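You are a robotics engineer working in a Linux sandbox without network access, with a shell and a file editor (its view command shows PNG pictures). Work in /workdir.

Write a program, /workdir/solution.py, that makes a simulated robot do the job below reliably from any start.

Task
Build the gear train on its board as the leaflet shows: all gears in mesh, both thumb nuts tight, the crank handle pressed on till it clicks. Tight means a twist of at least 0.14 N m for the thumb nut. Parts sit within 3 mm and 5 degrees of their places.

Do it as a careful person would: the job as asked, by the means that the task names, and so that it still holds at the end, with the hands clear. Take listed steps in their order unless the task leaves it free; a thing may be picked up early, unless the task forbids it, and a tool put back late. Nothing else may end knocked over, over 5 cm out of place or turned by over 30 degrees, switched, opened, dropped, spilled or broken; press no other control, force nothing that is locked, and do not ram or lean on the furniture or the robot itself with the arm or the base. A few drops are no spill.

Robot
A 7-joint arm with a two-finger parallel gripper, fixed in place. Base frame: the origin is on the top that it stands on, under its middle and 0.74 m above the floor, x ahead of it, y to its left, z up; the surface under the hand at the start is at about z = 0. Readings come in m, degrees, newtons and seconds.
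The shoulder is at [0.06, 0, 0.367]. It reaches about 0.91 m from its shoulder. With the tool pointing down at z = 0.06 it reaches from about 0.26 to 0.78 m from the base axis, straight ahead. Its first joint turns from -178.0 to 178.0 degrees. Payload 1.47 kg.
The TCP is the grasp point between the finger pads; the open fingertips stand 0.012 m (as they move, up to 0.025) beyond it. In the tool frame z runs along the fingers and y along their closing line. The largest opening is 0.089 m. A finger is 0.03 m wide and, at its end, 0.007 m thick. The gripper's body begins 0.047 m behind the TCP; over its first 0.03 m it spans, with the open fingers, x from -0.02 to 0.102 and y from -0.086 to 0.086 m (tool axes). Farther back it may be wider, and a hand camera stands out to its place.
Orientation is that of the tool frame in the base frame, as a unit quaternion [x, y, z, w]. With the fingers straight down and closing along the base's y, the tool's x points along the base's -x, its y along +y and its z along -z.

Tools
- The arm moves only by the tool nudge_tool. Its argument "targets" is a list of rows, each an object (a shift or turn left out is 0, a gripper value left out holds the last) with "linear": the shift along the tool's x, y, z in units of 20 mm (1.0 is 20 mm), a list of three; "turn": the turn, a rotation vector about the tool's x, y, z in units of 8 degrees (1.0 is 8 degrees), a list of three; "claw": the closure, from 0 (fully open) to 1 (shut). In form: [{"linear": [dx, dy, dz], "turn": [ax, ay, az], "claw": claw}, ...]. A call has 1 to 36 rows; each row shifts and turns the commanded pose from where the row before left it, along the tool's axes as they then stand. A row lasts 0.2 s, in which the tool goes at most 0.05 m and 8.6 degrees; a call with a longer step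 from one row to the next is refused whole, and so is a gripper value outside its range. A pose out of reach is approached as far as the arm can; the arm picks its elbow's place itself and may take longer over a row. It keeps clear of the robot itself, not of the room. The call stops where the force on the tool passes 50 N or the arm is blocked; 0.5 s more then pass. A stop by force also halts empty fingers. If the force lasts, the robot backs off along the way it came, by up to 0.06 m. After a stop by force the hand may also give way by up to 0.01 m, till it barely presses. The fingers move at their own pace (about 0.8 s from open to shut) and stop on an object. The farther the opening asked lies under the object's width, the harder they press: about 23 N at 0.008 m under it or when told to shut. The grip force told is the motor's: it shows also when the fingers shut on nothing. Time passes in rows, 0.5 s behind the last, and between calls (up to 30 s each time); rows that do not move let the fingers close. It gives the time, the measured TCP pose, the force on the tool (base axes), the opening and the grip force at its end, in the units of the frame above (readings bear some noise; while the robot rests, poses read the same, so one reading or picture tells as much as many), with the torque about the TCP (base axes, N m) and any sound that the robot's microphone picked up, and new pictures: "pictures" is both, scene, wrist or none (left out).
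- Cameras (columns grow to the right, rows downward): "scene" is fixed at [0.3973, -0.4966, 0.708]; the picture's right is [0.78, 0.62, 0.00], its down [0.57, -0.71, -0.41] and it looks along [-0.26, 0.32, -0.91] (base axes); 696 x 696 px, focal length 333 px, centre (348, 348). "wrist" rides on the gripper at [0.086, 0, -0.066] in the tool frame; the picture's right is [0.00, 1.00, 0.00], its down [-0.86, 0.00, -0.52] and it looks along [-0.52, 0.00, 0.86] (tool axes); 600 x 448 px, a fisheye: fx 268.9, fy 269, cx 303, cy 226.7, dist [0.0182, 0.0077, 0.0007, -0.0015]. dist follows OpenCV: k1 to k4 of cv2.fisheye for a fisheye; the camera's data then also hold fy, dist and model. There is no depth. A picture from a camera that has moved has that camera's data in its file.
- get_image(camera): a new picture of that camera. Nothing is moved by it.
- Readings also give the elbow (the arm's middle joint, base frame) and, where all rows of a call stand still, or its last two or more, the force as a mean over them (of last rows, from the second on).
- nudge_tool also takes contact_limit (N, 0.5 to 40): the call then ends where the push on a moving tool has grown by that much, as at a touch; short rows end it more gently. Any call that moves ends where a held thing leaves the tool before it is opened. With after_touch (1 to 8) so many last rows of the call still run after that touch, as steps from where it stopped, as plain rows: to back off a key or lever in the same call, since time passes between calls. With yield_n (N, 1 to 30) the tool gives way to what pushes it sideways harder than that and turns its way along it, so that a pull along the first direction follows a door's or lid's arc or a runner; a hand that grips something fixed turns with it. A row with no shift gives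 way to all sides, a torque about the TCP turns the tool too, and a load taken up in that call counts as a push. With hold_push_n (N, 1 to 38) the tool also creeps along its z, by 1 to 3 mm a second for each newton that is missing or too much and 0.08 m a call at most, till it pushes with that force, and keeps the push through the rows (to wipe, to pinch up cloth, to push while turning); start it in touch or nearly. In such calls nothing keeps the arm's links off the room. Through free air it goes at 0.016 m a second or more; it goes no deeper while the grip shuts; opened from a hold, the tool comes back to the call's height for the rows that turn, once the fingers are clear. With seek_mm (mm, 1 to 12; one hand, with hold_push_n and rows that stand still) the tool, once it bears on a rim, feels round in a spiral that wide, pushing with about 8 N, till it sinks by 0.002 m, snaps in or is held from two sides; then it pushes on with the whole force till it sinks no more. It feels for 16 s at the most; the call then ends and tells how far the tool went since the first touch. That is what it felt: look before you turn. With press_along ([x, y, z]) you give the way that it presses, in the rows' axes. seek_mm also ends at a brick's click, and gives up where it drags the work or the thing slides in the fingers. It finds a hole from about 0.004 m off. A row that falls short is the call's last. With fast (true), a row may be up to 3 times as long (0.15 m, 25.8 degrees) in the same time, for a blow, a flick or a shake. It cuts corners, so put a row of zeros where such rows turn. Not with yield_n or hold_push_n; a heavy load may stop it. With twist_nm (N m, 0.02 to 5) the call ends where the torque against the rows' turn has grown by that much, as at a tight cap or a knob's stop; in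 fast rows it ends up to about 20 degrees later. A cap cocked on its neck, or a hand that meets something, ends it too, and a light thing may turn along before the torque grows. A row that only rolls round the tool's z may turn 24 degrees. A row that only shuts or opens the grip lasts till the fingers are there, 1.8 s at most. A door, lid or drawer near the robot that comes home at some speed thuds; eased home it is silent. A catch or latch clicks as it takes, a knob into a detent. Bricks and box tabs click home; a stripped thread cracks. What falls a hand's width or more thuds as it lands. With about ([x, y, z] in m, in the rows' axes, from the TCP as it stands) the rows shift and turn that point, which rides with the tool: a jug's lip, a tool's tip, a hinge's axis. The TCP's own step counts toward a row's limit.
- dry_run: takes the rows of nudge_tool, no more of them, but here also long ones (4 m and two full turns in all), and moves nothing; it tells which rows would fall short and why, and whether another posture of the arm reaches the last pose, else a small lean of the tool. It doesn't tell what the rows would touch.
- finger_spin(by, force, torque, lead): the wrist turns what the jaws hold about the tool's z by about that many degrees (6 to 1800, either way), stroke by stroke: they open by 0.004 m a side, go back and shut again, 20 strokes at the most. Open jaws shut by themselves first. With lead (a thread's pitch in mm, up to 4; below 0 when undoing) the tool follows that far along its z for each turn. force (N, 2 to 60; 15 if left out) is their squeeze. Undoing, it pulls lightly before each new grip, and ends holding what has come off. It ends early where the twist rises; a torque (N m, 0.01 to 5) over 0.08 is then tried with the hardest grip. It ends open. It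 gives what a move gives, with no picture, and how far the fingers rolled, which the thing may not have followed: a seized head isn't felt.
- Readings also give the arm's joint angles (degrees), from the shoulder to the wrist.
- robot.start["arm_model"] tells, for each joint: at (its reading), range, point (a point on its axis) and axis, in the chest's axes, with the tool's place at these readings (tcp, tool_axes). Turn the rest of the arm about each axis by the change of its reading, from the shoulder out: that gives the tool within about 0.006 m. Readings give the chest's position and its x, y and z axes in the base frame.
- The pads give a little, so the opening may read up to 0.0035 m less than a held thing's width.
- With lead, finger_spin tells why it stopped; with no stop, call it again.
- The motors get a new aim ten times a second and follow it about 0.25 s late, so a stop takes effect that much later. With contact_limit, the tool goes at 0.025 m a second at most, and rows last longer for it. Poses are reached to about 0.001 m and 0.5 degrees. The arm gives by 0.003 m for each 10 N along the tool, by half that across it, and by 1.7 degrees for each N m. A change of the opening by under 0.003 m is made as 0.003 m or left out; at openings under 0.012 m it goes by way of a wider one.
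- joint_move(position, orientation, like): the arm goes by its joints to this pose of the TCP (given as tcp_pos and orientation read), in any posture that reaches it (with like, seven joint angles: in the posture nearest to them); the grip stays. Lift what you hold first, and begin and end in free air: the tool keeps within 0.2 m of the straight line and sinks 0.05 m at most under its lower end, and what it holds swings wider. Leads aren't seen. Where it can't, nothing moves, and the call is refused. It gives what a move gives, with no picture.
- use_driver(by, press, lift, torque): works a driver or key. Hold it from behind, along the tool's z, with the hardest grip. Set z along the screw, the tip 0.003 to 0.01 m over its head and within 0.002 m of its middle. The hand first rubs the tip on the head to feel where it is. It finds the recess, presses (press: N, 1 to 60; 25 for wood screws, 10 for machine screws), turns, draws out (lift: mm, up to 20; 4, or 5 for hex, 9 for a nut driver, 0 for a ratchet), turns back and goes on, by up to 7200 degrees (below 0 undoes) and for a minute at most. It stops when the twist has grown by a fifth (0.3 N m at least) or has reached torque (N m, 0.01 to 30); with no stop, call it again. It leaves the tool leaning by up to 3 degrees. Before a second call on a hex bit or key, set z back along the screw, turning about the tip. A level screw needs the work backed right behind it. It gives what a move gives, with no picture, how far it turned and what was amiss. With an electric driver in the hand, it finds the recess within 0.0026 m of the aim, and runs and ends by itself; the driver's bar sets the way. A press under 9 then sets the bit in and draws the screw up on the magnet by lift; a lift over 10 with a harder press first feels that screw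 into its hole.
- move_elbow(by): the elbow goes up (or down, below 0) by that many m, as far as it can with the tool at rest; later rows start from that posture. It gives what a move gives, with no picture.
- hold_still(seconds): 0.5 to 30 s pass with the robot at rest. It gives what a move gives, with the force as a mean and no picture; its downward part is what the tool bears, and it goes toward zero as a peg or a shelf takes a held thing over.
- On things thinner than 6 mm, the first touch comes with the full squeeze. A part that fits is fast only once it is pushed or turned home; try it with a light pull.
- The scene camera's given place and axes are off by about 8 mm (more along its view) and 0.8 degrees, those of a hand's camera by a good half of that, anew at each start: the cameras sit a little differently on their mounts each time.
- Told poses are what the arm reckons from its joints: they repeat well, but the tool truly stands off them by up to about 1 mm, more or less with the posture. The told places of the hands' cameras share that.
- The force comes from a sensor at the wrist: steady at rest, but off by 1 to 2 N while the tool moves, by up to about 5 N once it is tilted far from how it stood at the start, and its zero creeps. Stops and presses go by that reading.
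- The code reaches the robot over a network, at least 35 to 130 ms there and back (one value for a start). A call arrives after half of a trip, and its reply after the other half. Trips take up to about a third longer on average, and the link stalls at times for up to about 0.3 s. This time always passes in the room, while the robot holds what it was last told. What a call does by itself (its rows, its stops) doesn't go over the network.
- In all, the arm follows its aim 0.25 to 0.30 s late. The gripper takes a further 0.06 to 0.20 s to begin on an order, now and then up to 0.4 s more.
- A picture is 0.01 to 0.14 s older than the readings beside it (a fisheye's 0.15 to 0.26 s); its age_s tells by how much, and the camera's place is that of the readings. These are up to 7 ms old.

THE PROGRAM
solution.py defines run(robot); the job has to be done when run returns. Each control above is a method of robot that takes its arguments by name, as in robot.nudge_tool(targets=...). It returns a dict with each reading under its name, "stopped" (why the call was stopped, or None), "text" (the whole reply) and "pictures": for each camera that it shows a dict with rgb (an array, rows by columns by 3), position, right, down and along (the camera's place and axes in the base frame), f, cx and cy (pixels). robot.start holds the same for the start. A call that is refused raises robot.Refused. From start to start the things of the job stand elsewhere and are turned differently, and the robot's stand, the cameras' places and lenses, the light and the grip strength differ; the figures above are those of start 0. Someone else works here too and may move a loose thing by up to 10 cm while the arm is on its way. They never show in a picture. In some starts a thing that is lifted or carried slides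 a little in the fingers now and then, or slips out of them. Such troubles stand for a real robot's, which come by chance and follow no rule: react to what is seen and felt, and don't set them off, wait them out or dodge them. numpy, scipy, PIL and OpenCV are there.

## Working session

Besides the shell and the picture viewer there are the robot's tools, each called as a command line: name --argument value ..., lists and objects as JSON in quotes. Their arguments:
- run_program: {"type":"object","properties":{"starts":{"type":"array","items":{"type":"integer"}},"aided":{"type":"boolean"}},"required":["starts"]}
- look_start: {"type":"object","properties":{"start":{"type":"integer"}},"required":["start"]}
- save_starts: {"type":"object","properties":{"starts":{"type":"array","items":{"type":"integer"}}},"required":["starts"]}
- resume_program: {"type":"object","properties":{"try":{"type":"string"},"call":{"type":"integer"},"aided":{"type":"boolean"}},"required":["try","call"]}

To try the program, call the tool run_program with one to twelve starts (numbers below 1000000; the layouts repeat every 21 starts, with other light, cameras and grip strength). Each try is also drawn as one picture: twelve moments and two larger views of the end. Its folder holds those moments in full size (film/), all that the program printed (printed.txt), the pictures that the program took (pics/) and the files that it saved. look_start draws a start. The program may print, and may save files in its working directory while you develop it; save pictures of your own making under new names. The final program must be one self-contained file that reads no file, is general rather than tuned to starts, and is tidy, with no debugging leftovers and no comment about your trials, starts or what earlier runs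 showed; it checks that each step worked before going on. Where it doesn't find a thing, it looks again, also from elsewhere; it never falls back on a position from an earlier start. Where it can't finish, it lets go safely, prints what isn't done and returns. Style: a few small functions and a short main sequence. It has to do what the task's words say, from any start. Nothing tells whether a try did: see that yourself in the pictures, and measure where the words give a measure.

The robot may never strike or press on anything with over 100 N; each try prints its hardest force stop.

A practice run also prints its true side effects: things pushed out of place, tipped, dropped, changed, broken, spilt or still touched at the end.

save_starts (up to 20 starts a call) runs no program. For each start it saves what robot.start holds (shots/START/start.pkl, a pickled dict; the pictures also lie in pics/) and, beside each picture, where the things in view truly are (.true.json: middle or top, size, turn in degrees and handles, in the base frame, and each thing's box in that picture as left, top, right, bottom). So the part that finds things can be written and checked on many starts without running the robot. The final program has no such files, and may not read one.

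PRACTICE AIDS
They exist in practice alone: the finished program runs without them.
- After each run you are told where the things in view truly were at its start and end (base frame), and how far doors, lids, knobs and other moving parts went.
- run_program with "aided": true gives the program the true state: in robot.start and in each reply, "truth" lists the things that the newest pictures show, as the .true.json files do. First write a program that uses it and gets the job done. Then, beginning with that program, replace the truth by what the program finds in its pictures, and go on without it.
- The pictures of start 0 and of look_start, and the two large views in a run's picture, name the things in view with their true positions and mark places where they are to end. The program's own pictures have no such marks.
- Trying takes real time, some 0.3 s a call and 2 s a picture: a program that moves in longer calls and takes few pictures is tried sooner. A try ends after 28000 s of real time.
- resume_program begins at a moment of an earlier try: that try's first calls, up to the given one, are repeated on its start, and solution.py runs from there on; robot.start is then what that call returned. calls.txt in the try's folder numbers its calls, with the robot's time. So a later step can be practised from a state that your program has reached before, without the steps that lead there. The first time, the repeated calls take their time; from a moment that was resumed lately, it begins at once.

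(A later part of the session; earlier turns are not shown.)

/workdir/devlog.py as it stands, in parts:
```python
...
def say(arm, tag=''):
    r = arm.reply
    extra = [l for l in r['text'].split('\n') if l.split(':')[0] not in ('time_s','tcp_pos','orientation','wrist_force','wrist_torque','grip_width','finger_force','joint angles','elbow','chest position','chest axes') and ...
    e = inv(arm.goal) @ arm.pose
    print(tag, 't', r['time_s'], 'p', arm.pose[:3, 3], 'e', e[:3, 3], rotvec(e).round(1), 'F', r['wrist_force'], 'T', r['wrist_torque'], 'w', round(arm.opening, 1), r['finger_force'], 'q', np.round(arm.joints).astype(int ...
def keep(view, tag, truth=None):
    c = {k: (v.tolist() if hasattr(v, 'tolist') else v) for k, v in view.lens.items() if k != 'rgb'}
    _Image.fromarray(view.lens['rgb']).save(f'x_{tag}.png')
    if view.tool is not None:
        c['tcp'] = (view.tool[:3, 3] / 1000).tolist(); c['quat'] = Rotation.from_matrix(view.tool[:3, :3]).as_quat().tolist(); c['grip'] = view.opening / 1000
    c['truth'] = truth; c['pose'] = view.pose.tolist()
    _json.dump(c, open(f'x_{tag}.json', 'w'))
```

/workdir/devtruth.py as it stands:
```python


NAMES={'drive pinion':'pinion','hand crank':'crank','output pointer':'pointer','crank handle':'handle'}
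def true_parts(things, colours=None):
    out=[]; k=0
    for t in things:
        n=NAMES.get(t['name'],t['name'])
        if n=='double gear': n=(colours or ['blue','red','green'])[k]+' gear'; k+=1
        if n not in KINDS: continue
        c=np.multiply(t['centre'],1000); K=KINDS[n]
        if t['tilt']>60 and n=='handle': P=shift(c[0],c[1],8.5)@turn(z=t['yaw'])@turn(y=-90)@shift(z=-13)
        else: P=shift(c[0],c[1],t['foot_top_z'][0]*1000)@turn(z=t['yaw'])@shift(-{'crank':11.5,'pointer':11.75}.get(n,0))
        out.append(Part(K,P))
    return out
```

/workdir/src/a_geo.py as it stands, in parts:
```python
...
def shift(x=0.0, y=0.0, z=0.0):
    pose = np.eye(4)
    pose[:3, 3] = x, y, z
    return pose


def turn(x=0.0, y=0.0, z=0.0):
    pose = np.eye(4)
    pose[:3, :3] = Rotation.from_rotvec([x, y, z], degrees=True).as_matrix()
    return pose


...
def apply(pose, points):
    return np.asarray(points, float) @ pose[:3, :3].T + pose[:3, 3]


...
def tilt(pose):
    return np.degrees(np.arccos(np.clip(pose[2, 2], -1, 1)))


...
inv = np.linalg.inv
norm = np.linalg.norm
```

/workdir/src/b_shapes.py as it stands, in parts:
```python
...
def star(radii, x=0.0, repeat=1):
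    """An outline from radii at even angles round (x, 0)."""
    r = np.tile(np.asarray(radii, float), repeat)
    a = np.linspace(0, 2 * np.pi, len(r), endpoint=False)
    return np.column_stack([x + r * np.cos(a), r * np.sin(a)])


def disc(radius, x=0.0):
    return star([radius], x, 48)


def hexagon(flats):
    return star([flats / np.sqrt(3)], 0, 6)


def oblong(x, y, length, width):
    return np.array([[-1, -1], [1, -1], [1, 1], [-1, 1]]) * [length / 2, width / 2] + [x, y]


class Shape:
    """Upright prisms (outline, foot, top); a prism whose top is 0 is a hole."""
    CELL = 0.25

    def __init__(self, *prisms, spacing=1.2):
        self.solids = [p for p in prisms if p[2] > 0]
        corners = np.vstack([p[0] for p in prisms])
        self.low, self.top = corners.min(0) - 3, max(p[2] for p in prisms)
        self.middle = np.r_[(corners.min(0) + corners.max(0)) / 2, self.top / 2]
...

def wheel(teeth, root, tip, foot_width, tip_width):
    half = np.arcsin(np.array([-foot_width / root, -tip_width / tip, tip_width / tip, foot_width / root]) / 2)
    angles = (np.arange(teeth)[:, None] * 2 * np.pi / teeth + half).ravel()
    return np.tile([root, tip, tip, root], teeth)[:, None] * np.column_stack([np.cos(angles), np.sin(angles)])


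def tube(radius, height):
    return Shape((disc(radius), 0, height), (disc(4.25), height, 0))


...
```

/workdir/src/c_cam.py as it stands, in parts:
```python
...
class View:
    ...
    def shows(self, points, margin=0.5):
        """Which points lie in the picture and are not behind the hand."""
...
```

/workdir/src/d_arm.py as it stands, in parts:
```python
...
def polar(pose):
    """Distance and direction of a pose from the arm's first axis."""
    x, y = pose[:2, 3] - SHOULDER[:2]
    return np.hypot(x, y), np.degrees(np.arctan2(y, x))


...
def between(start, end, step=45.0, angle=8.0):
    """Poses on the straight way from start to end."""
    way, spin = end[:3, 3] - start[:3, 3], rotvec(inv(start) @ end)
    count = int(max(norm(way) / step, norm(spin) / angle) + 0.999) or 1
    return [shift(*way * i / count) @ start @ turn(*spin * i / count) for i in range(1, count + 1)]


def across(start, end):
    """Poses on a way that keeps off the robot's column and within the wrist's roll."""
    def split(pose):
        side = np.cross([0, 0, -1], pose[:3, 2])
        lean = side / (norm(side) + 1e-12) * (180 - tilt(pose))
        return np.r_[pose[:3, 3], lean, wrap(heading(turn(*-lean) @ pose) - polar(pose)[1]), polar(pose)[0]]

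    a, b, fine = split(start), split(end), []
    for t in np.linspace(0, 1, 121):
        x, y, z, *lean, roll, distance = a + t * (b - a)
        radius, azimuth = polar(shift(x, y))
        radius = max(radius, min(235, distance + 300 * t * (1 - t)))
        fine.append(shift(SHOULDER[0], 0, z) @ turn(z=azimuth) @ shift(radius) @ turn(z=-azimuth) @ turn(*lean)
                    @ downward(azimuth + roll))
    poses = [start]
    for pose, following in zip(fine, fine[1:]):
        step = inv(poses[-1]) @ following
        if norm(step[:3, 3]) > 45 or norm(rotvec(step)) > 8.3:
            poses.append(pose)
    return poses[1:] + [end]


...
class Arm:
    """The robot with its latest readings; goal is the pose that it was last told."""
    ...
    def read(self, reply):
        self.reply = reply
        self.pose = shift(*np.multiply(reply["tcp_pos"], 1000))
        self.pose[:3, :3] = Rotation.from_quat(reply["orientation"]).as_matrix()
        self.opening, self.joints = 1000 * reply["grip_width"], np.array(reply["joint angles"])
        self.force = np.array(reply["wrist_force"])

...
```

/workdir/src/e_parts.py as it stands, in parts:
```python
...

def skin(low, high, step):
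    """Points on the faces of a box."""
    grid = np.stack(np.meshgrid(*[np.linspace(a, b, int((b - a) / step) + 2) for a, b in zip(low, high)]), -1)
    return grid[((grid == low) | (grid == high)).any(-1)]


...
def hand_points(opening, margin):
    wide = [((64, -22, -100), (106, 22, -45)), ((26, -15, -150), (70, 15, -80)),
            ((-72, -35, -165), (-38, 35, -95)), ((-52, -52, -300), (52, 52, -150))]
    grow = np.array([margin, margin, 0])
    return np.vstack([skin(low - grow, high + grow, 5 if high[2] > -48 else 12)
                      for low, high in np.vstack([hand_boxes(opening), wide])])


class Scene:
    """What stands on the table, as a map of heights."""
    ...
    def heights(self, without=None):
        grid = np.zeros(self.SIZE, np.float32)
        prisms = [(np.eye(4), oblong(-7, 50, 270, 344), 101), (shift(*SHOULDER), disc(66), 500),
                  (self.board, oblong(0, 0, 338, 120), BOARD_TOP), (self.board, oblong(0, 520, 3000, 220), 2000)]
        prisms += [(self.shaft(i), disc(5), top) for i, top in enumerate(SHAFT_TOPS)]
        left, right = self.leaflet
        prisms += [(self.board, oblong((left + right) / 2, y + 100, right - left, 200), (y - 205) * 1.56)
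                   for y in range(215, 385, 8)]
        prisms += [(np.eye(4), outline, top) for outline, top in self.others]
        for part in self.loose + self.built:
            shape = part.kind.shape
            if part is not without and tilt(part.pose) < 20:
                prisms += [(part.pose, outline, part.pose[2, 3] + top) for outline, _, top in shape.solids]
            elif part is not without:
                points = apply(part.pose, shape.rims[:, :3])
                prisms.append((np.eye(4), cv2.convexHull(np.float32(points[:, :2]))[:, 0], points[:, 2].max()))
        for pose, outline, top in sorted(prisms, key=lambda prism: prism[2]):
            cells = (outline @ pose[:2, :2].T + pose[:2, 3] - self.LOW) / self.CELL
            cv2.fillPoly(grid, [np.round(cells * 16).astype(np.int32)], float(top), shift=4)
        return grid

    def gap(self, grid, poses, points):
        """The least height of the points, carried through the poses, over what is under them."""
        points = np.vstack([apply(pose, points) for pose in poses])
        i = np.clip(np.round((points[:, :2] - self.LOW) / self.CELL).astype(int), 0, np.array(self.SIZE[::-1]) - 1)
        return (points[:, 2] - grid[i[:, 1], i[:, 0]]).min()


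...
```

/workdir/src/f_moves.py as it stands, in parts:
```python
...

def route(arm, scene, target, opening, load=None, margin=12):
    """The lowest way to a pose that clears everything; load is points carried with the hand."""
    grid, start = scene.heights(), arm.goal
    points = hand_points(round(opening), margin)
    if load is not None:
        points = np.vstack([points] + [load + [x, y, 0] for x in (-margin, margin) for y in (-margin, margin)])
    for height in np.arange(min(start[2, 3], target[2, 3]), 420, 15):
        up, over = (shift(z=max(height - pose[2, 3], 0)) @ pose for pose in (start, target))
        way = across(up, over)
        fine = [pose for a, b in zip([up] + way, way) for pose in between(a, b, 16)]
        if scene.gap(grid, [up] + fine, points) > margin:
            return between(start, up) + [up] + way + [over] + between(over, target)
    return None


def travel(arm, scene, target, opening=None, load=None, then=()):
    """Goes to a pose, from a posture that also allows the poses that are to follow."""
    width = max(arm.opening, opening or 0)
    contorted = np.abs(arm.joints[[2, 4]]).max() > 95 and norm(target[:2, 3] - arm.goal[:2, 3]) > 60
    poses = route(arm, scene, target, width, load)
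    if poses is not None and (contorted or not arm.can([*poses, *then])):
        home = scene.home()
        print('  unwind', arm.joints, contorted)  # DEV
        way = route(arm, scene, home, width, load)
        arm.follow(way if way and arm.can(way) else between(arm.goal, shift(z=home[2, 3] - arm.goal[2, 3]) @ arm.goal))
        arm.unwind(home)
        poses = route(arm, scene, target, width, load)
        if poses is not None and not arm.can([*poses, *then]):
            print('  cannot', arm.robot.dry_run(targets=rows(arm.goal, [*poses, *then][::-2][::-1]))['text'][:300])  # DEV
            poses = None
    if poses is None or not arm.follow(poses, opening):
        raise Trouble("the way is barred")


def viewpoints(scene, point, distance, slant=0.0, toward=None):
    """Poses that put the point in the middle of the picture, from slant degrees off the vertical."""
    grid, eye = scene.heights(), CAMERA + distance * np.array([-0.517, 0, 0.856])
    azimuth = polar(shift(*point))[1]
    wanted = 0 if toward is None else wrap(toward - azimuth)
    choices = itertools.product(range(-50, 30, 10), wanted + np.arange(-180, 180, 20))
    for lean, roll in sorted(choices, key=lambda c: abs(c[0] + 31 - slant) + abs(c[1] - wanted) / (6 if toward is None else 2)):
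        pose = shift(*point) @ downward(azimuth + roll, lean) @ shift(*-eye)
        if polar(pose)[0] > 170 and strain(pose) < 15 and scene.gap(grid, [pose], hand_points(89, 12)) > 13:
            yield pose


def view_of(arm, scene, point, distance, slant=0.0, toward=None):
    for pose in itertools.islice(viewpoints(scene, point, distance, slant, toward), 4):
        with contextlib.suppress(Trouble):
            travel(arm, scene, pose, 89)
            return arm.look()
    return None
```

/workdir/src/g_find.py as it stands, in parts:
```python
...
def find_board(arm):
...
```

View /workdir/v/a.png

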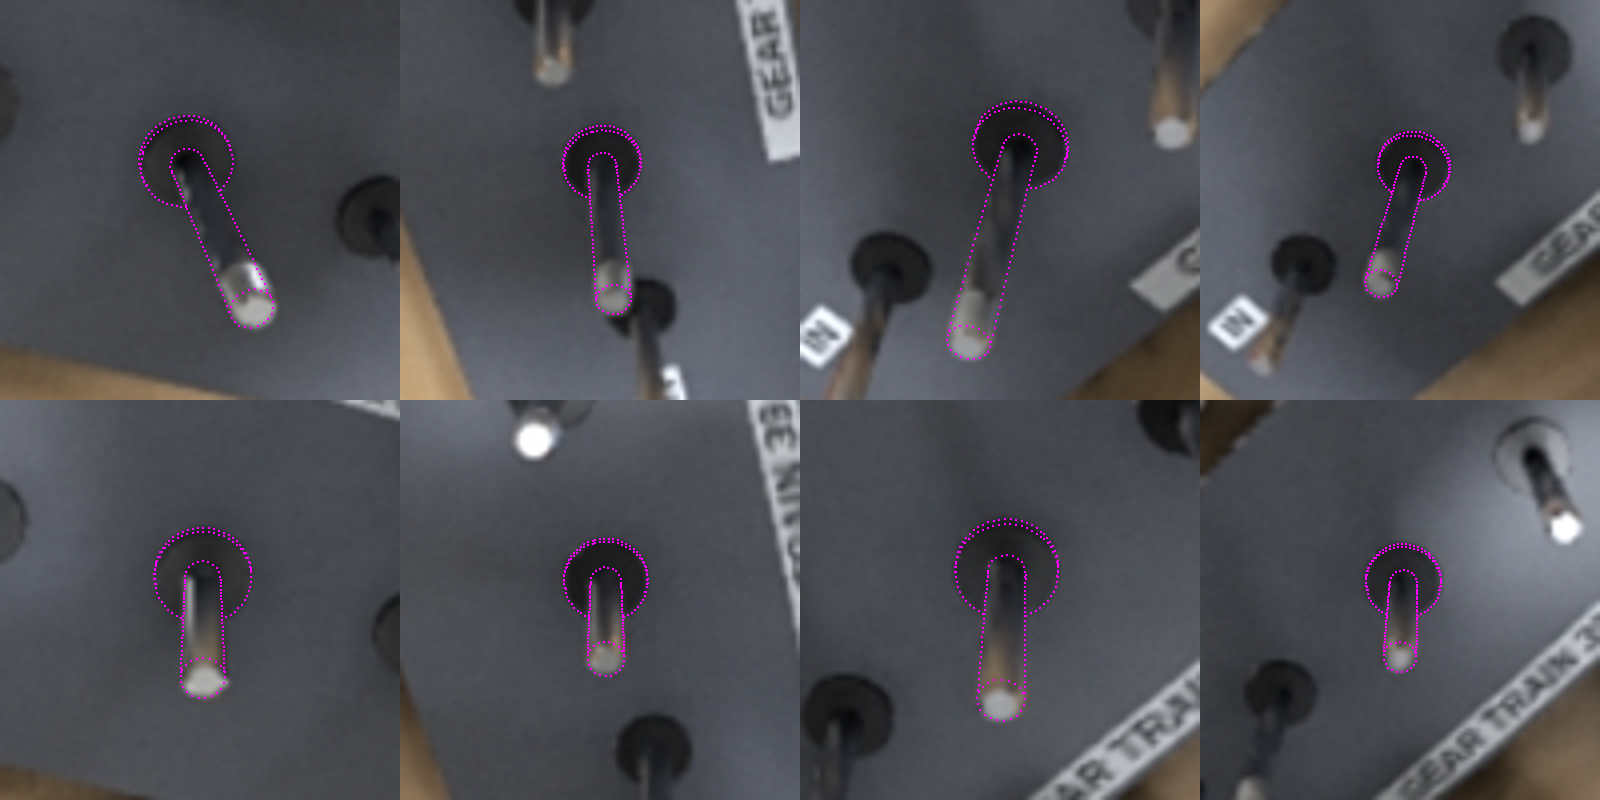

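```bash
cd /workdir
python - <<'E'
s=open('src/b_shapes.py').read()
i=s.index('class Shape:'); j=s.index('def wheel(')
s=s[:i]+'''def trace(outline, spacing, z):
    """Rows of point, tangent and outward normal along an outline at height z."""
    sides = np.roll(outline, -1, 0) - outline
    lengths = norm(sides, axis=1)
    along = np.arange(spacing / 2, lengths.sum(), spacing)
    i = np.searchsorted(np.cumsum(lengths), along)
    tangent, zero = (sides / lengths[:, None])[i], np.zeros(len(i))
    point = outline[i] + tangent * (along - (np.cumsum(lengths) - lengths)[i])[:, None]
    return np.column_stack([point, zero + z, tangent, zero, tangent[:, ::-1] * [1, -1], zero])


class Shape:
    """Upright prisms (outline, foot, top) with holes (outline, top) through them."""
    CELL = 0.25

    def __init__(self, *solids, holes=()):
        self.solids, corners = solids, np.vstack([solid[0] for solid in solids])
        self.low, self.top = corners.min(0) - 3, max([solid[2] for solid in solids] + [hole[1] for hole in holes])
        self.middle = np.r_[(corners.min(0) + corners.max(0)) / 2, self.top / 2]
        self.radius = norm(corners - self.middle[:2], axis=1).max()
        self.heights = np.zeros(((corners.max(0) + 3 - self.low) / self.CELL).astype(int)[::-1], np.float32)
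        for outline, top in [solid[::2] for solid in solids] + [(hole[0], 0) for hole in holes]:
            cv2.fillPoly(self.heights, [np.int32((outline - self.low) / self.CELL * 16)], top, shift=4)
        rims = [trace(outline, 1.2, z) * np.repeat([1, 1, -1], 3) for outline, top in holes for z in (0, top)]
        for outline, foot, top in solids:
            for z, level in ((foot, foot + 0.1), (top, top - 0.1)):
                rim = trace(outline, 1.2, z)
                rims.append(rim[self.height(rim[:, :3] + 0.6 * rim[:, 6:]) < level])
        self.rims = np.vstack(rims)

    def height(self, points):
        i = np.clip(np.int32((points[..., :2] - self.low) / self.CELL + 0.5), 0, np.array(self.heights.shape[::-1]) - 1)
        return self.heights[i[..., 1], i[..., 0]]

    def edges(self, eye):
        """Points and tangents of the edges that are seen from eye (all in the shape's frame)."""
        edges = [self.rims]
        for outline, foot, top in self.solids:
            sides = np.roll(outline, -1, 0) - outline
            out = sides[:, ::-1] * [1, -1] / norm(sides, axis=1)[:, None]
            facing = ((eye[:2] - outline) * out).sum(1) > 0
            for i in np.flatnonzero((facing != np.roll(facing, 1)) & (norm(sides, axis=1) < 12)):
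                edges += [[[*outline[i], z, 0, 0, 1, *(out[i] + out[i - 1]) / 2, 0]]
                          for z in np.arange(foot + 1.5, top - 1, 1.5)]
        point, tangent, out = np.split(np.vstack(edges), 3, axis=1)
        ray = (eye - point) / norm(eye - point, axis=1)[:, None]
        path = point + 0.45 * out + ray * np.linspace(0.05, 1, 32)[:, None, None] ** 2 * (self.top + self.radius)
        hidden = ((path[..., 2] < self.height(path)) & (path[..., 2] > 0)).any(0)
        return point[~hidden], tangent[~hidden]

    def shadow(self, pose, eye):
        """Outlines on the table behind the shape, as seen from eye."""
        outlines = []
        for outline, foot, top in self.solids:
            points = apply(pose, np.vstack([np.insert(outline, 2, z, axis=1) for z in (foot, top)]))
            points = eye[:2] + (points - eye)[:, :2] * eye[2] / np.maximum(eye[2] - points[:, 2:], 20)
            outlines.append(cv2.convexHull(np.float32(points))[:, 0])
        return outlines


'''+s[j:s.index('def tube(')]+'''def tube(height):
    return Shape((disc(10), 0, height), holes=[(disc(4.25), height)])


BOARD_TOP, PITCH, SHAFT_TOPS = 18.0, 52.5, (76.0, 89.0, 76.0, 89.0, 76.0)
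SLAB = oblong(0.25, 1.2, 338, 120.4)
LABELS = oblong(-141.15, 0, 20.2, 12.3), oblong(0, -52.9, 130.3, 12.3), oblong(134.95, -52.9, 26.4, 12.4)
MARKS = np.vstack([trace(SLAB, 6, BOARD_TOP)] + [trace(label, 2.5, BOARD_TOP) for label in LABELS])
LARGE, SMALL = wheel(30, 34.4, 39.7, 4.6, 1.0), wheel(12, 11.9, 17.1, 3.6, 1.0)
DOUBLE = Shape((LARGE, 0.5, 9), (disc(34.3), 9, 10), (SMALL, 10, 21), (disc(11.8), 21, 22), holes=[(disc(4.05), 22)])
OUTPUT = Shape((LARGE, 0.5, 9), (disc(34.3), 9, 10), (disc(9.9), 10, 12), (hexagon(15.5), 12, 23),
               holes=[(disc(4.05), 24)])
PINION = Shape((SMALL, 0.5, 10), (disc(11.8), 10, 11), (disc(10), 11, 47), (hexagon(15.5), 47, 57),
               holes=[(disc(4.05), 58)])
HANDLE = Shape((disc(8.5), 0, 26))
BAR = Shape(*[(oblong(x, 0, 40, 16), 0, 9.6) for x in (-PITCH / 2, PITCH / 2)],
            *[(disc(11, x), 0, 9.6) for x in (-PITCH, 0, PITCH)], holes=[(disc(4.3, x), 9.6) for x in (-PITCH, 0, PITCH)])
NUT = Shape((star(13.2 + np.cos(np.arange(8) * np.pi / 4), 0, 6), 0, 14), holes=[(disc(4.1), 14)])
NUT.rims = np.vstack([NUT.rims, trace(disc(6.7), 1.0, 14.05)])  # its brass insert
CRANK = Shape((disc(12.4), 0, 9.8), (oblong(19.5, 0, 17, 14), 0, 9.8), (disc(7.7, 28), 0, 9.8), (disc(3.2, 28), 9.8, 21),
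              holes=[(hexagon(16), 9.8)])
POINTER = Shape((disc(12.4), 0, 9.6), (np.array([[10, -7.2], [37, -0.5], [37, 0.5], [10, 7.2]]), 0, 9.6),
                holes=[(hexagon(16), 9.6)])
'''
open('src/b_shapes.py','w').write(s)

s=open('src/e_parts.py').read()
i=s.index('Hold = '); j=s.index('def skin(')
s=s[:i]+'''# The jaws close to width at x, with the fingertips down to floor and the hand at one of the yaws.
Hold = collections.namedtuple("Hold", "width floor yaws x", defaults=(range(0, 360, 15), 0.0))
# A way to rest: the part's pose in a frame on the table, the turn after which it looks the same, its holds.
Rest = collections.namedtuple("Rest", "pose period holds")
SIXTHS, ALONG = range(0, 360, 60), (0, 180)
ASKEW = [yaw + off for yaw in ALONG for off in (0, -10, 10)]
CROSSWISE = [yaw + 90 for yaw in ASKEW]


class Kind:
    """A kind of part.  It is fitted by its first hold; one with a girth can also lie, its foot toward x."""

    def __init__(self, name, colour, shape, period, *holds, girth=None, slope=0.0):
        self.name, self.colour, self.shape = name, colour, shape
        self.rests = [Rest(np.eye(4), period, holds)]
        if girth:
            pose = shift(z=girth / 2 + 0.32 * slope) @ turn(y=-90 - slope) @ shift(z=-shape.top / 2)
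            self.rests.append(Rest(pose, 360, [Hold(girth, 1.5, ASKEW), Hold(shape.top, 1.5, CROSSWISE)]))


KINDS = {kind.name: kind for kind in (
    Kind("short spacer", "white", tube(11.5), 15, Hold(20, 1.5), girth=20),
    Kind("medium spacer", "teal", tube(23), 15, Hold(20, 9), girth=20),
    Kind("long spacer", "grey", tube(34.5), 15, Hold(20, 18), girth=20),
    Kind("handle", "yellow", HANDLE, 15, Hold(17, 12), girth=17),
    Kind("pinion", "yellow", PINION, 60, Hold(15.5, 48, SIXTHS), Hold(20, 34), girth=20, slope=10),
    *[Kind(colour + " gear", colour, DOUBLE, 60, Hold(33.3, 11.5, range(15, 360, 30)))
      for colour in ("blue", "red", "green")],
    Kind("output gear", "orange", OUTPUT, 60, Hold(15.5, 13.5, SIXTHS), Hold(17.5, 13.5)),
    Kind("bridge bar", "white", BAR, 180, Hold(22, 1.5, ALONG), *[Hold(22, 1.5, ASKEW, x) for x in (0, -PITCH, PITCH)]),
    Kind("thumb nut", "black", NUT, 60, Hold(25.5, 2.5, SIXTHS), Hold(27, 2.5), girth=25.5),
    Kind("crank", "red", CRANK, 360, Hold(25, 1.5, ALONG), Hold(6.4, 11.5, x=28)),
    Kind("pointer", "blue", POINTER, 360, Hold(25, 1.5, ALONG),
         Hold(25, 1.5, [yaw + off for yaw in ASKEW for off in (-14, 14)]), Hold(49, 1.5, CROSSWISE, 12)))}


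class Part:
    def __init__(self, kind, frame, lying=False, score=0.0):
        self.kind, self.frame, self.lying, self.score = kind, frame, lying, score
        self.rest = kind.rests[lying]

    @property
    def pose(self):
        return self.frame @ self.rest.pose

    @property
    def middle(self):
        return apply(self.pose, self.kind.shape.middle)


'''+s[j:]
s=s.replace("oblong(0, 0, 338, 120), BOARD_TOP)","SLAB, BOARD_TOP)")
open('src/e_parts.py','w').write(s)

s=open('src/f_moves.py').read()
i=s.index('def route'); j=s.index('def travel')
s=s[:i]+'''def route(arm, scene, target, opening, load=None, margin=12):
    """A way to a pose that stays low but clears everything; load is points carried with the hand."""
    grid, points = scene.heights(), hand_points(round(opening), margin)
    if norm(target[:2, 3] - arm.goal[:2, 3]) > 40:
        grid = np.maximum(grid, max([part.pose[2, 3] + part.kind.shape.top for part in scene.loose], default=60))
    if load is not None:
        points = np.vstack([points] + [load + [x, y, 0] for x in (-margin, margin) for y in (-margin, margin)])
    ends = [shift(z=min(arm.goal[2, 3], target[2, 3]) - pose[2, 3]) @ pose for pose in (arm.goal, target)]
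    way = across(*ends)
    lifts = np.array([margin - min(scene.gap(grid, pose, points) for pose in between(a, b, 12) + [a])
                      for a, b in zip(way, way[1:])])
    lifts = np.maximum(np.r_[lifts, target[2, 3] - ends[1][2, 3]], np.r_[arm.goal[2, 3] - ends[0][2, 3], lifts])
    lifts = (lifts - 22.0 * abs(np.subtract.outer(*[np.arange(len(way))] * 2))).max(1).clip(0)
    if lifts.max() > 300:
        return None
    way = [shift(z=lift) @ pose for lift, pose in zip(lifts, way)]
    return between(arm.goal, way[0], 30) + way + [way[-1]] + between(way[-1], target, 30)


'''+s[j:]
s=s.replace("scene.gap(grid, [pose], hand_points(89, 12)) > 13","scene.gap(grid, pose, hand_points(89, 12)) > 13")
s=s.replace("def viewpoints(scene, point, distance, slant=0.0, toward=None):","def viewpoints(scene, point, distance, toward=None):").replace("of the picture, from slant degrees off the vertical.","of the picture, if possible with the camera toward a direction.")
s=s.replace("range(-50, 30, 10)","range(-40, 30, 10)").replace("abs(c[0] + 31 - slant) + abs(c[1] - wanted) / (6 if toward is None else 2)","abs(c[0] + 2) + abs(c[1] - wanted) / (5 if toward is None else 1)")
s=s.replace("distance, slant=0.0, toward=None","distance, toward=None").replace("distance, slant, toward","distance, toward")
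open('src/f_moves.py','w').write(s)

s=open('src/e_parts.py').read()
s=s.replace('''    def gap(self, grid, poses, points):
        """The least height of the points, carried through the poses, over what is under them."""
        points = np.vstack([apply(pose, points) for pose in poses])''','''    def gap(self, grid, pose, points):
        """The least height of the points, at a pose, over what is under them."""
        points = apply(pose, points)''')
open('src/e_parts.py','w').write(s)
s=open('src/d_arm.py').read()
s=s.replace("if norm(step[:3, 3]) > 45 or","if norm(step[:3, 3]) > 40 or").replace("    return poses[1:] + [end]","    return poses + [end]").replace('"""Poses on a way that keeps','"""Poses from start to end on a way that keeps')
open('src/d_arm.py','w').write(s)
E
python - <<'E'
s=open('/workdir/devtruth.py').read()
i=s.index("        if t['tilt']>60")
s=s[:i]+'''        if t['tilt']>60 and len(K.rests)>1: out.append(Part(K,shift(c[0],c[1])@turn(z=t['yaw']),True))
        else: out.append(Part(K,shift(c[0],c[1],t['foot_top_z'][0]*1000)@turn(z=t['yaw'])@shift(-{'crank':11.5,'pointer':11.75}.get(n,0))))
    return out
'''
open('/workdir/devtruth.py','w').write(s)
E
cat > e2.py <<'E'
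def run(robot):
    import sys
    sys.stdout=open('log.txt','w')
    arm=Arm(robot)
    board=find_board(arm)
    scene=Scene(board)
    np.save('board.npy',board); np.save('mount.npy',arm.mount)
    spots=apply(board,[(x,y,0) for x in range(-540,601,95) for y in range(-280,321,100) if abs(x)>200 or y<200])
    grid=scene.heights()
    spots=np.array([s for s in spots if 130<polar(shift(*s))[0]<850 and s[0]>0 and scene.gap(grid,shift(*s),np.zeros((1,3)))>-60])
    n=0; near=board[:3,3]
    while len(spots):
        i=norm(spots-near,axis=1).argmin() if n else (spots@board[:3,0]).argmin()
        near=spots[i]; close=spots[norm(spots-near,axis=1)<200].mean(0)
        v=view_of(arm,scene,(near+close)/2,270); spots=np.delete(spots,i,0)
        if v is None: print('no view',near); continue
        say(arm,f'view {apply(inv(board),near)} lean {180-tilt(arm.pose):.0f}'); keep(v,f's{n}'); n+=1
        ring=spots[:,None]+np.c_[disc(45)[::6],np.zeros(8)]
        spots=spots[~(v.shows(ring).all(1)&(norm(spots-v.pose[:3,3],axis=1)<340))]
    sys.stdout.flush()
E
./mk.sh devlog.py e2.py
```

```text
704 solution.py
```

run_program --starts '[12,18]'

```text
start 12: the program ran to its end; ended at 70 s after 48 calls; force stops 0; side effects: none; picture: runs/012_start12/film.png
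truly, at the start (base frame, m): drive pinion middle [0.111, -0.311, 0.029], turned 13.0 degrees; double gear middle [0.391, 0.303, 0.011], turned 151.0 degrees; double gear middle [0.183, 0.062, 0.011], turned -45.0 degrees; double gear middle [0.25, 0.265, 0.011], turned -116.0 degrees; output gear middle [0.404, 0.078, 0.012], turned 102.0 degrees; short spacer middle [0.212, -0.573, 0.006], turned -2.0 degrees; short spacer middle [0.272, -0.453, 0.006], turned 41.0 degrees; medium spacer middle [0.429, -0.673, 0.012], turned -31.0 degrees; medium spacer middle [0.159, -0.303, 0.012], turned -172.0 degrees; long spacer middle [0.559, -0.418, 0.017], turned -120.0 degrees; bridge bar middle [0.393, -0.111, 0.005], turned -10.0 degrees; hand crank middle [0.337, -0.524, 0.011], turned -57.0 degrees; output pointer middle [0.338, -0.716, 0.005], turned 16.0 degrees; thumb nut middle [0.199, -0.466, 0.007], turned 51.0 degrees; thumb nut middle [0.031, -0.507, 0.007], turned 158.0 degrees; crank handle middle [0.52, -0.473, 0.009], turned -99.0 degrees
truly, at the end (base frame, m): drive pinion middle [0.111, -0.311, 0.029], turned 13.0 degrees; double gear middle [0.391, 0.303, 0.011], turned 151.0 degrees; double gear middle [0.183, 0.062, 0.011], turned -45.0 degrees; double gear middle [0.25, 0.265, 0.011], turned -116.0 degrees; output gear middle [0.404, 0.078, 0.012], turned 102.0 degrees; short spacer middle [0.212, -0.573, 0.006], turned -2.0 degrees; short spacer middle [0.272, -0.453, 0.006], turned 41.0 degrees; medium spacer middle [0.429, -0.673, 0.012], turned -31.0 degrees; medium spacer middle [0.159, -0.303, 0.012], turned -172.0 degrees; long spacer middle [0.559, -0.418, 0.017], turned -120.0 degrees; bridge bar middle [0.393, -0.111, 0.005],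 turned -10.0 degrees; hand crank middle [0.337, -0.524, 0.011], turned -57.0 degrees; output pointer middle [0.338, -0.716, 0.005], turned 16.0 degrees; thumb nut middle [0.199, -0.466, 0.007], turned 51.0 degrees; thumb nut middle [0.031, -0.507, 0.007], turned 158.0 degrees; crank handle middle [0.52, -0.473, 0.009], turned -99.0 degrees

start 18: the program ran to its end; ended at 91 s after 58 calls; force stops 0; side effects: none; picture: runs/012_start18/film.png
truly, at the start (base frame, m): drive pinion middle [0.573, -0.055, 0.029], turned 100.0 degrees; double gear middle [0.085, 0.4, 0.011], turned -19.0 degrees; double gear middle [0.19, 0.142, 0.011], turned -9.0 degrees; double gear middle [0.27, 0.272, 0.011], turned 118.0 degrees; output gear middle [0.469, 0.045, 0.012], turned -27.0 degrees; short spacer middle [0.712, -0.252, 0.006], turned 4.0 degrees; short spacer middle [0.422, -0.261, 0.006], turned -59.0 degrees; medium spacer middle [0.592, -0.194, 0.012], turned 179.0 degrees; medium spacer middle [0.352, -0.305, 0.012], turned 98.0 degrees; long spacer middle [0.615, -0.263, 0.017], turned -176.0 degrees; bridge bar middle [0.318, -0.078, 0.005], turned -35.0 degrees; hand crank middle [0.732, -0.185, 0.011], turned -90.0 degrees; output pointer middle [0.762, -0.334, 0.005], turned -81.0 degrees; thumb nut middle [0.64, -0.317, 0.007], turned -179.0 degrees; thumb nut middle [0.656, -0.425, 0.007], turned 172.0 degrees; crank handle middle [0.371, -0.158, 0.009], turned -120.0 degrees
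truly, at the end (base frame, m): drive pinion middle [0.555, -0.145, 0.029], turned -101.0 degrees; double gear middle [0.085, 0.4, 0.011], turned -19.0 degrees; double gear middle [0.19, 0.142, 0.011], turned -9.0 degrees; double gear middle [0.27, 0.272, 0.011], turned 118.0 degrees; output gear middle [0.509, 0.003, 0.012], turned -136.0 degrees; medium spacer middle [0.564, -0.279, 0.012], turned 109.0 degrees; medium spacer middle [0.352, -0.305, 0.012], turned 98.0 degrees; bridge bar middle [0.318, -0.078, 0.005], turned -35.0 degrees; crank handle middle [0.371, -0.158, 0.009], turned -120.0 degrees; gear train leaflet middle [0.735, -0.432, 0.053], turned -26.0 degrees; tower column middle [0.944, -0.64, 0.02], turned -45.0 degrees; marble chute middle [0.951, -0.534, 0.02], turned -45.0 degrees
```

```bash
cd /workdir; ls; ls src runs; wc -l src/*.py
```

```text
__pycache__
base0.py
base1.py
boards.pkl
cal0.npy
dev.py
devlog.py
devtruth.py
dims.py
e1.py
e2.py
e3.py
e4.py
fit0.py
geo.py
ik.py
kin.py
lib0.py
mk.sh
mont.py
pics
runs
shots
show.sh
solution.py
src
start0
t.py
v
runs:
002_start1
004_start0
005_start0
006_start0
007_start3
008_start8
009_start14
009_start2
010_start8
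011_start8
012_start12
012_start18

src:
a_geo.py
b_shapes.py
c_cam.py
d_arm.py
e_parts.py
f_moves.py
g_find.py
   62 src/a_geo.py
  110 src/b_shapes.py
  115 src/c_cam.py
  129 src/d_arm.py
  118 src/e_parts.py
   66 src/f_moves.py
   66 src/g_find.py
  666 total
```

```bash
cd /workdir; ls runs/012_start18 runs/012_start18/*/ | head -100; cat runs/012_start18/log.txt | cut -c1-220 | head -80; cat runs/012_start18/printed.txt | cut -c1-300 | tail -30
```

```text
runs/012_start18:
board.npy
calls.txt
film
film.png
log.txt
mount.npy
pics
printed.txt
solution.py
x_cal0.json
x_cal0.png
x_cal1.json
x_cal1.png
x_cal2.json
x_cal2.png
x_cal3.json
x_cal3.png
x_cal4.json
x_cal4.png
x_cal5.json
x_cal5.png
x_s0.json
x_s0.png
x_s1.json
x_s1.png
x_s10.json
x_s10.png
x_s11.json
x_s11.png
x_s2.json
x_s2.png
x_s3.json
x_s3.png
x_s4.json
x_s4.png
x_s5.json
x_s5.png
x_s6.json
x_s6.png
x_s7.json
x_s7.png
x_s8.json
x_s8.png
x_s9.json
x_s9.png

runs/012_start18/film/:
00_0s.png
01_8s.png
02_20s.png
03_26s.png
04_31s.png
05_44s.png
06_50s.png
07_63s.png
08_71s.png
09_76s.png
10_91s.png
11_91s.png

runs/012_start18/pics/:
000_scene.json
000_scene.png
000_wrist.json
000_wrist.png
005_wrist.json
005_wrist.png
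009_wrist.json
009_wrist.png
012_wrist.json
012_wrist.png
016_wrist.json
016_wrist.png
020_wrist.json
020_wrist.png
023_wrist.json
023_wrist.png
028_wrist.json
028_wrist.png
036_wrist.json
036_wrist.png
039_wrist.json
039_wrist.png
043_wrist.json
043_wrist.png
046_wrist.json
046_wrist.png
050_wrist.json
050_wrist.png
053_wrist.json
053_wrist.png
057_wrist.json
057_wrist.png
060_wrist.json
060_wrist.png
064_wrist.json
064_wrist.png
068_wrist.json
068_wrist.png
spot 0.84803 [380. -35.] -48.00000000000001
calibrate [np.float64(0.31), np.float64(0.54)] [-2.87  3.2  -2.44 -0.    0.12 -0.2 ] [397.83 -26.59   0.09] 134.90468736616592
view [-540.   20.    0.] lean 20 t 39.3 p [ 719.9 -410.6  173.2] e [-0.83 -0.03  0.01] [0.1 0.1 0.2] F [-0.9, -0.1, -1.1] T [-0.02, -0.15, 0.02] w 88.8 0.0 q [129, -67, -140, 54, -45, 50, 18] | mean force: [-0.79, -0.08,
  unwind [ 129.1  -67.3 -140.3   54.   -45.3   50.4   17.9] True
view [-445.  -80.    0.] lean 20 t 50.6 p [ 749.5 -242.   173.2] e [-0.79  0.01  0.02] [-0.1  0.1 -0.1] F [-0.4, -0.1, -1.0] T [-0.02, -0.09, 0.02] w 88.8 0.1 q [-16, 48, -4, 78, 4, 33, -2] | mean force: [-0.43, -0.13, -
view [-350. -180.    0.] lean 10 t 54.0 p [ 771.8 -108.2  171.6] e [ 0.14 -0.42  0.35] [-0.2 -0.1  0.2] F [-0.1, -0.2, -0.7] T [0.02, -0.05, 0.01] w 88.8 0.1 q [-8, 53, -2, 66, 2, 51, -1] | mean force: [-0.24, -0.25, -0.
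view [-160. -180.    0.] lean 0 t 57.4 p [667.5  12.5 165.1] e [-0.39 -0.24  0.02] [-0.1  0.1  0.1] F [0.1, 0.0, -0.2] T [0.0, 0.0, 0.0] w 88.8 0.0 q [0, 37, 1, 93, -1, 50, 1] | mean force: [0.06, 0.01, -0.28]
view [-65. -80.   0.] lean 0 t 60.8 p [524.4  -7.9 164.2] e [-0.28 -0.02  0.92] [0.  0.1 0.2] F [0.0, 0.0, -0.2] T [0.01, 0.0, 0.0] w 88.8 0.0 q [-1, 14, 0, 129, 0, 37, 0] | mean force: [0.06, -0.02, -0.19]
view [30. 20.  0.] lean 0 t 64.2 p [386.9 -12.5 164.3] e [0.15 0.16 0.82] [0.  0.2 0.1] F [0.1, 0.0, -0.3] T [0.01, 0.02, 0.0] w 88.8 0.0 q [-2, -9, 0, 158, 0, 31, 0] | mean force: [0.08, 0.01, -0.29]
view [125. 120.   0.] lean 0 t 67.4 p [278.8  15.1 164.5] e [-0.22  0.37  0.62] [ 0.1  0.1 -0.1] F [0.0, -0.1, -0.3] T [0.02, 0.0, 0.0] w 88.8 0.0 q [3, -35, 2, 178, 2, 37, -2] | mean force: [0.11, -0.1, -0.3]
view [315.  20.   0.] lean 0 t 71.9 p [184.3 277.1 164.4] e [-0.22 -0.12  0.72] [0.3 0.  0.2] F [0.1, 0.0, -0.3] T [0.0, 0.02, 0.0] w 88.8 0.0 q [45, -14, 22, 162, 11, 32, -8] | mean force: [0.06, 0.01, -0.21]
view [ 410. -180.    0.] lean 0 t 75.7 p [257.2 474.  164.8] e [-0.85  0.13  0.32] [0.  0.2 0.3] F [-0.4, 0.0, -0.2] T [0.0, -0.06, 0.0] w 88.8 0.0 q [46, 23, 22, 118, -13, 41, 9] | mean force: [-0.16, -0.01, -0.24]
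view [ 220. -280.    0.] lean 1 t 80.0 p [495.6 342.9 163.4] e [-3.45 -2.52  1.72] [-0.5  1.4 -1.2] F [-11.0, -1.8, 0.7] T [0.21, -1.02, 0.58] w 88.8 0.0 q [28, 28, 11, 109, -8, 42, 5] | mean force: [-10.94, -1.86, 0.72]
view [-255.  120.    0.] lean 0 t 86.6 p [ 534.8 -358.8  164.8] e [0.18 0.01 0.32] [-0.1  0.  -0.2] F [0.1, 0.0, -0.2] T [0.01, 0.02, 0.01] w 88.8 0.1 q [-23, 36, -17, 96, 13, 50, -8] | mean force: [0.06, 0.06, -0.18]
view [-540.  320.    0.] lean 30 t 90.7 p [ 541.6 -601.3  169.7] e [ 0.66 -0.02  0.49] [ 0.1 -0.  -0.1] F [-1.2, -0.2, -1.1] T [-0.05, -0.16, 0.08] w 88.8 0.0 q [-31, 58, -28, 72, 18, 27, 17] | mean force: [-1.11, -0.08,
```

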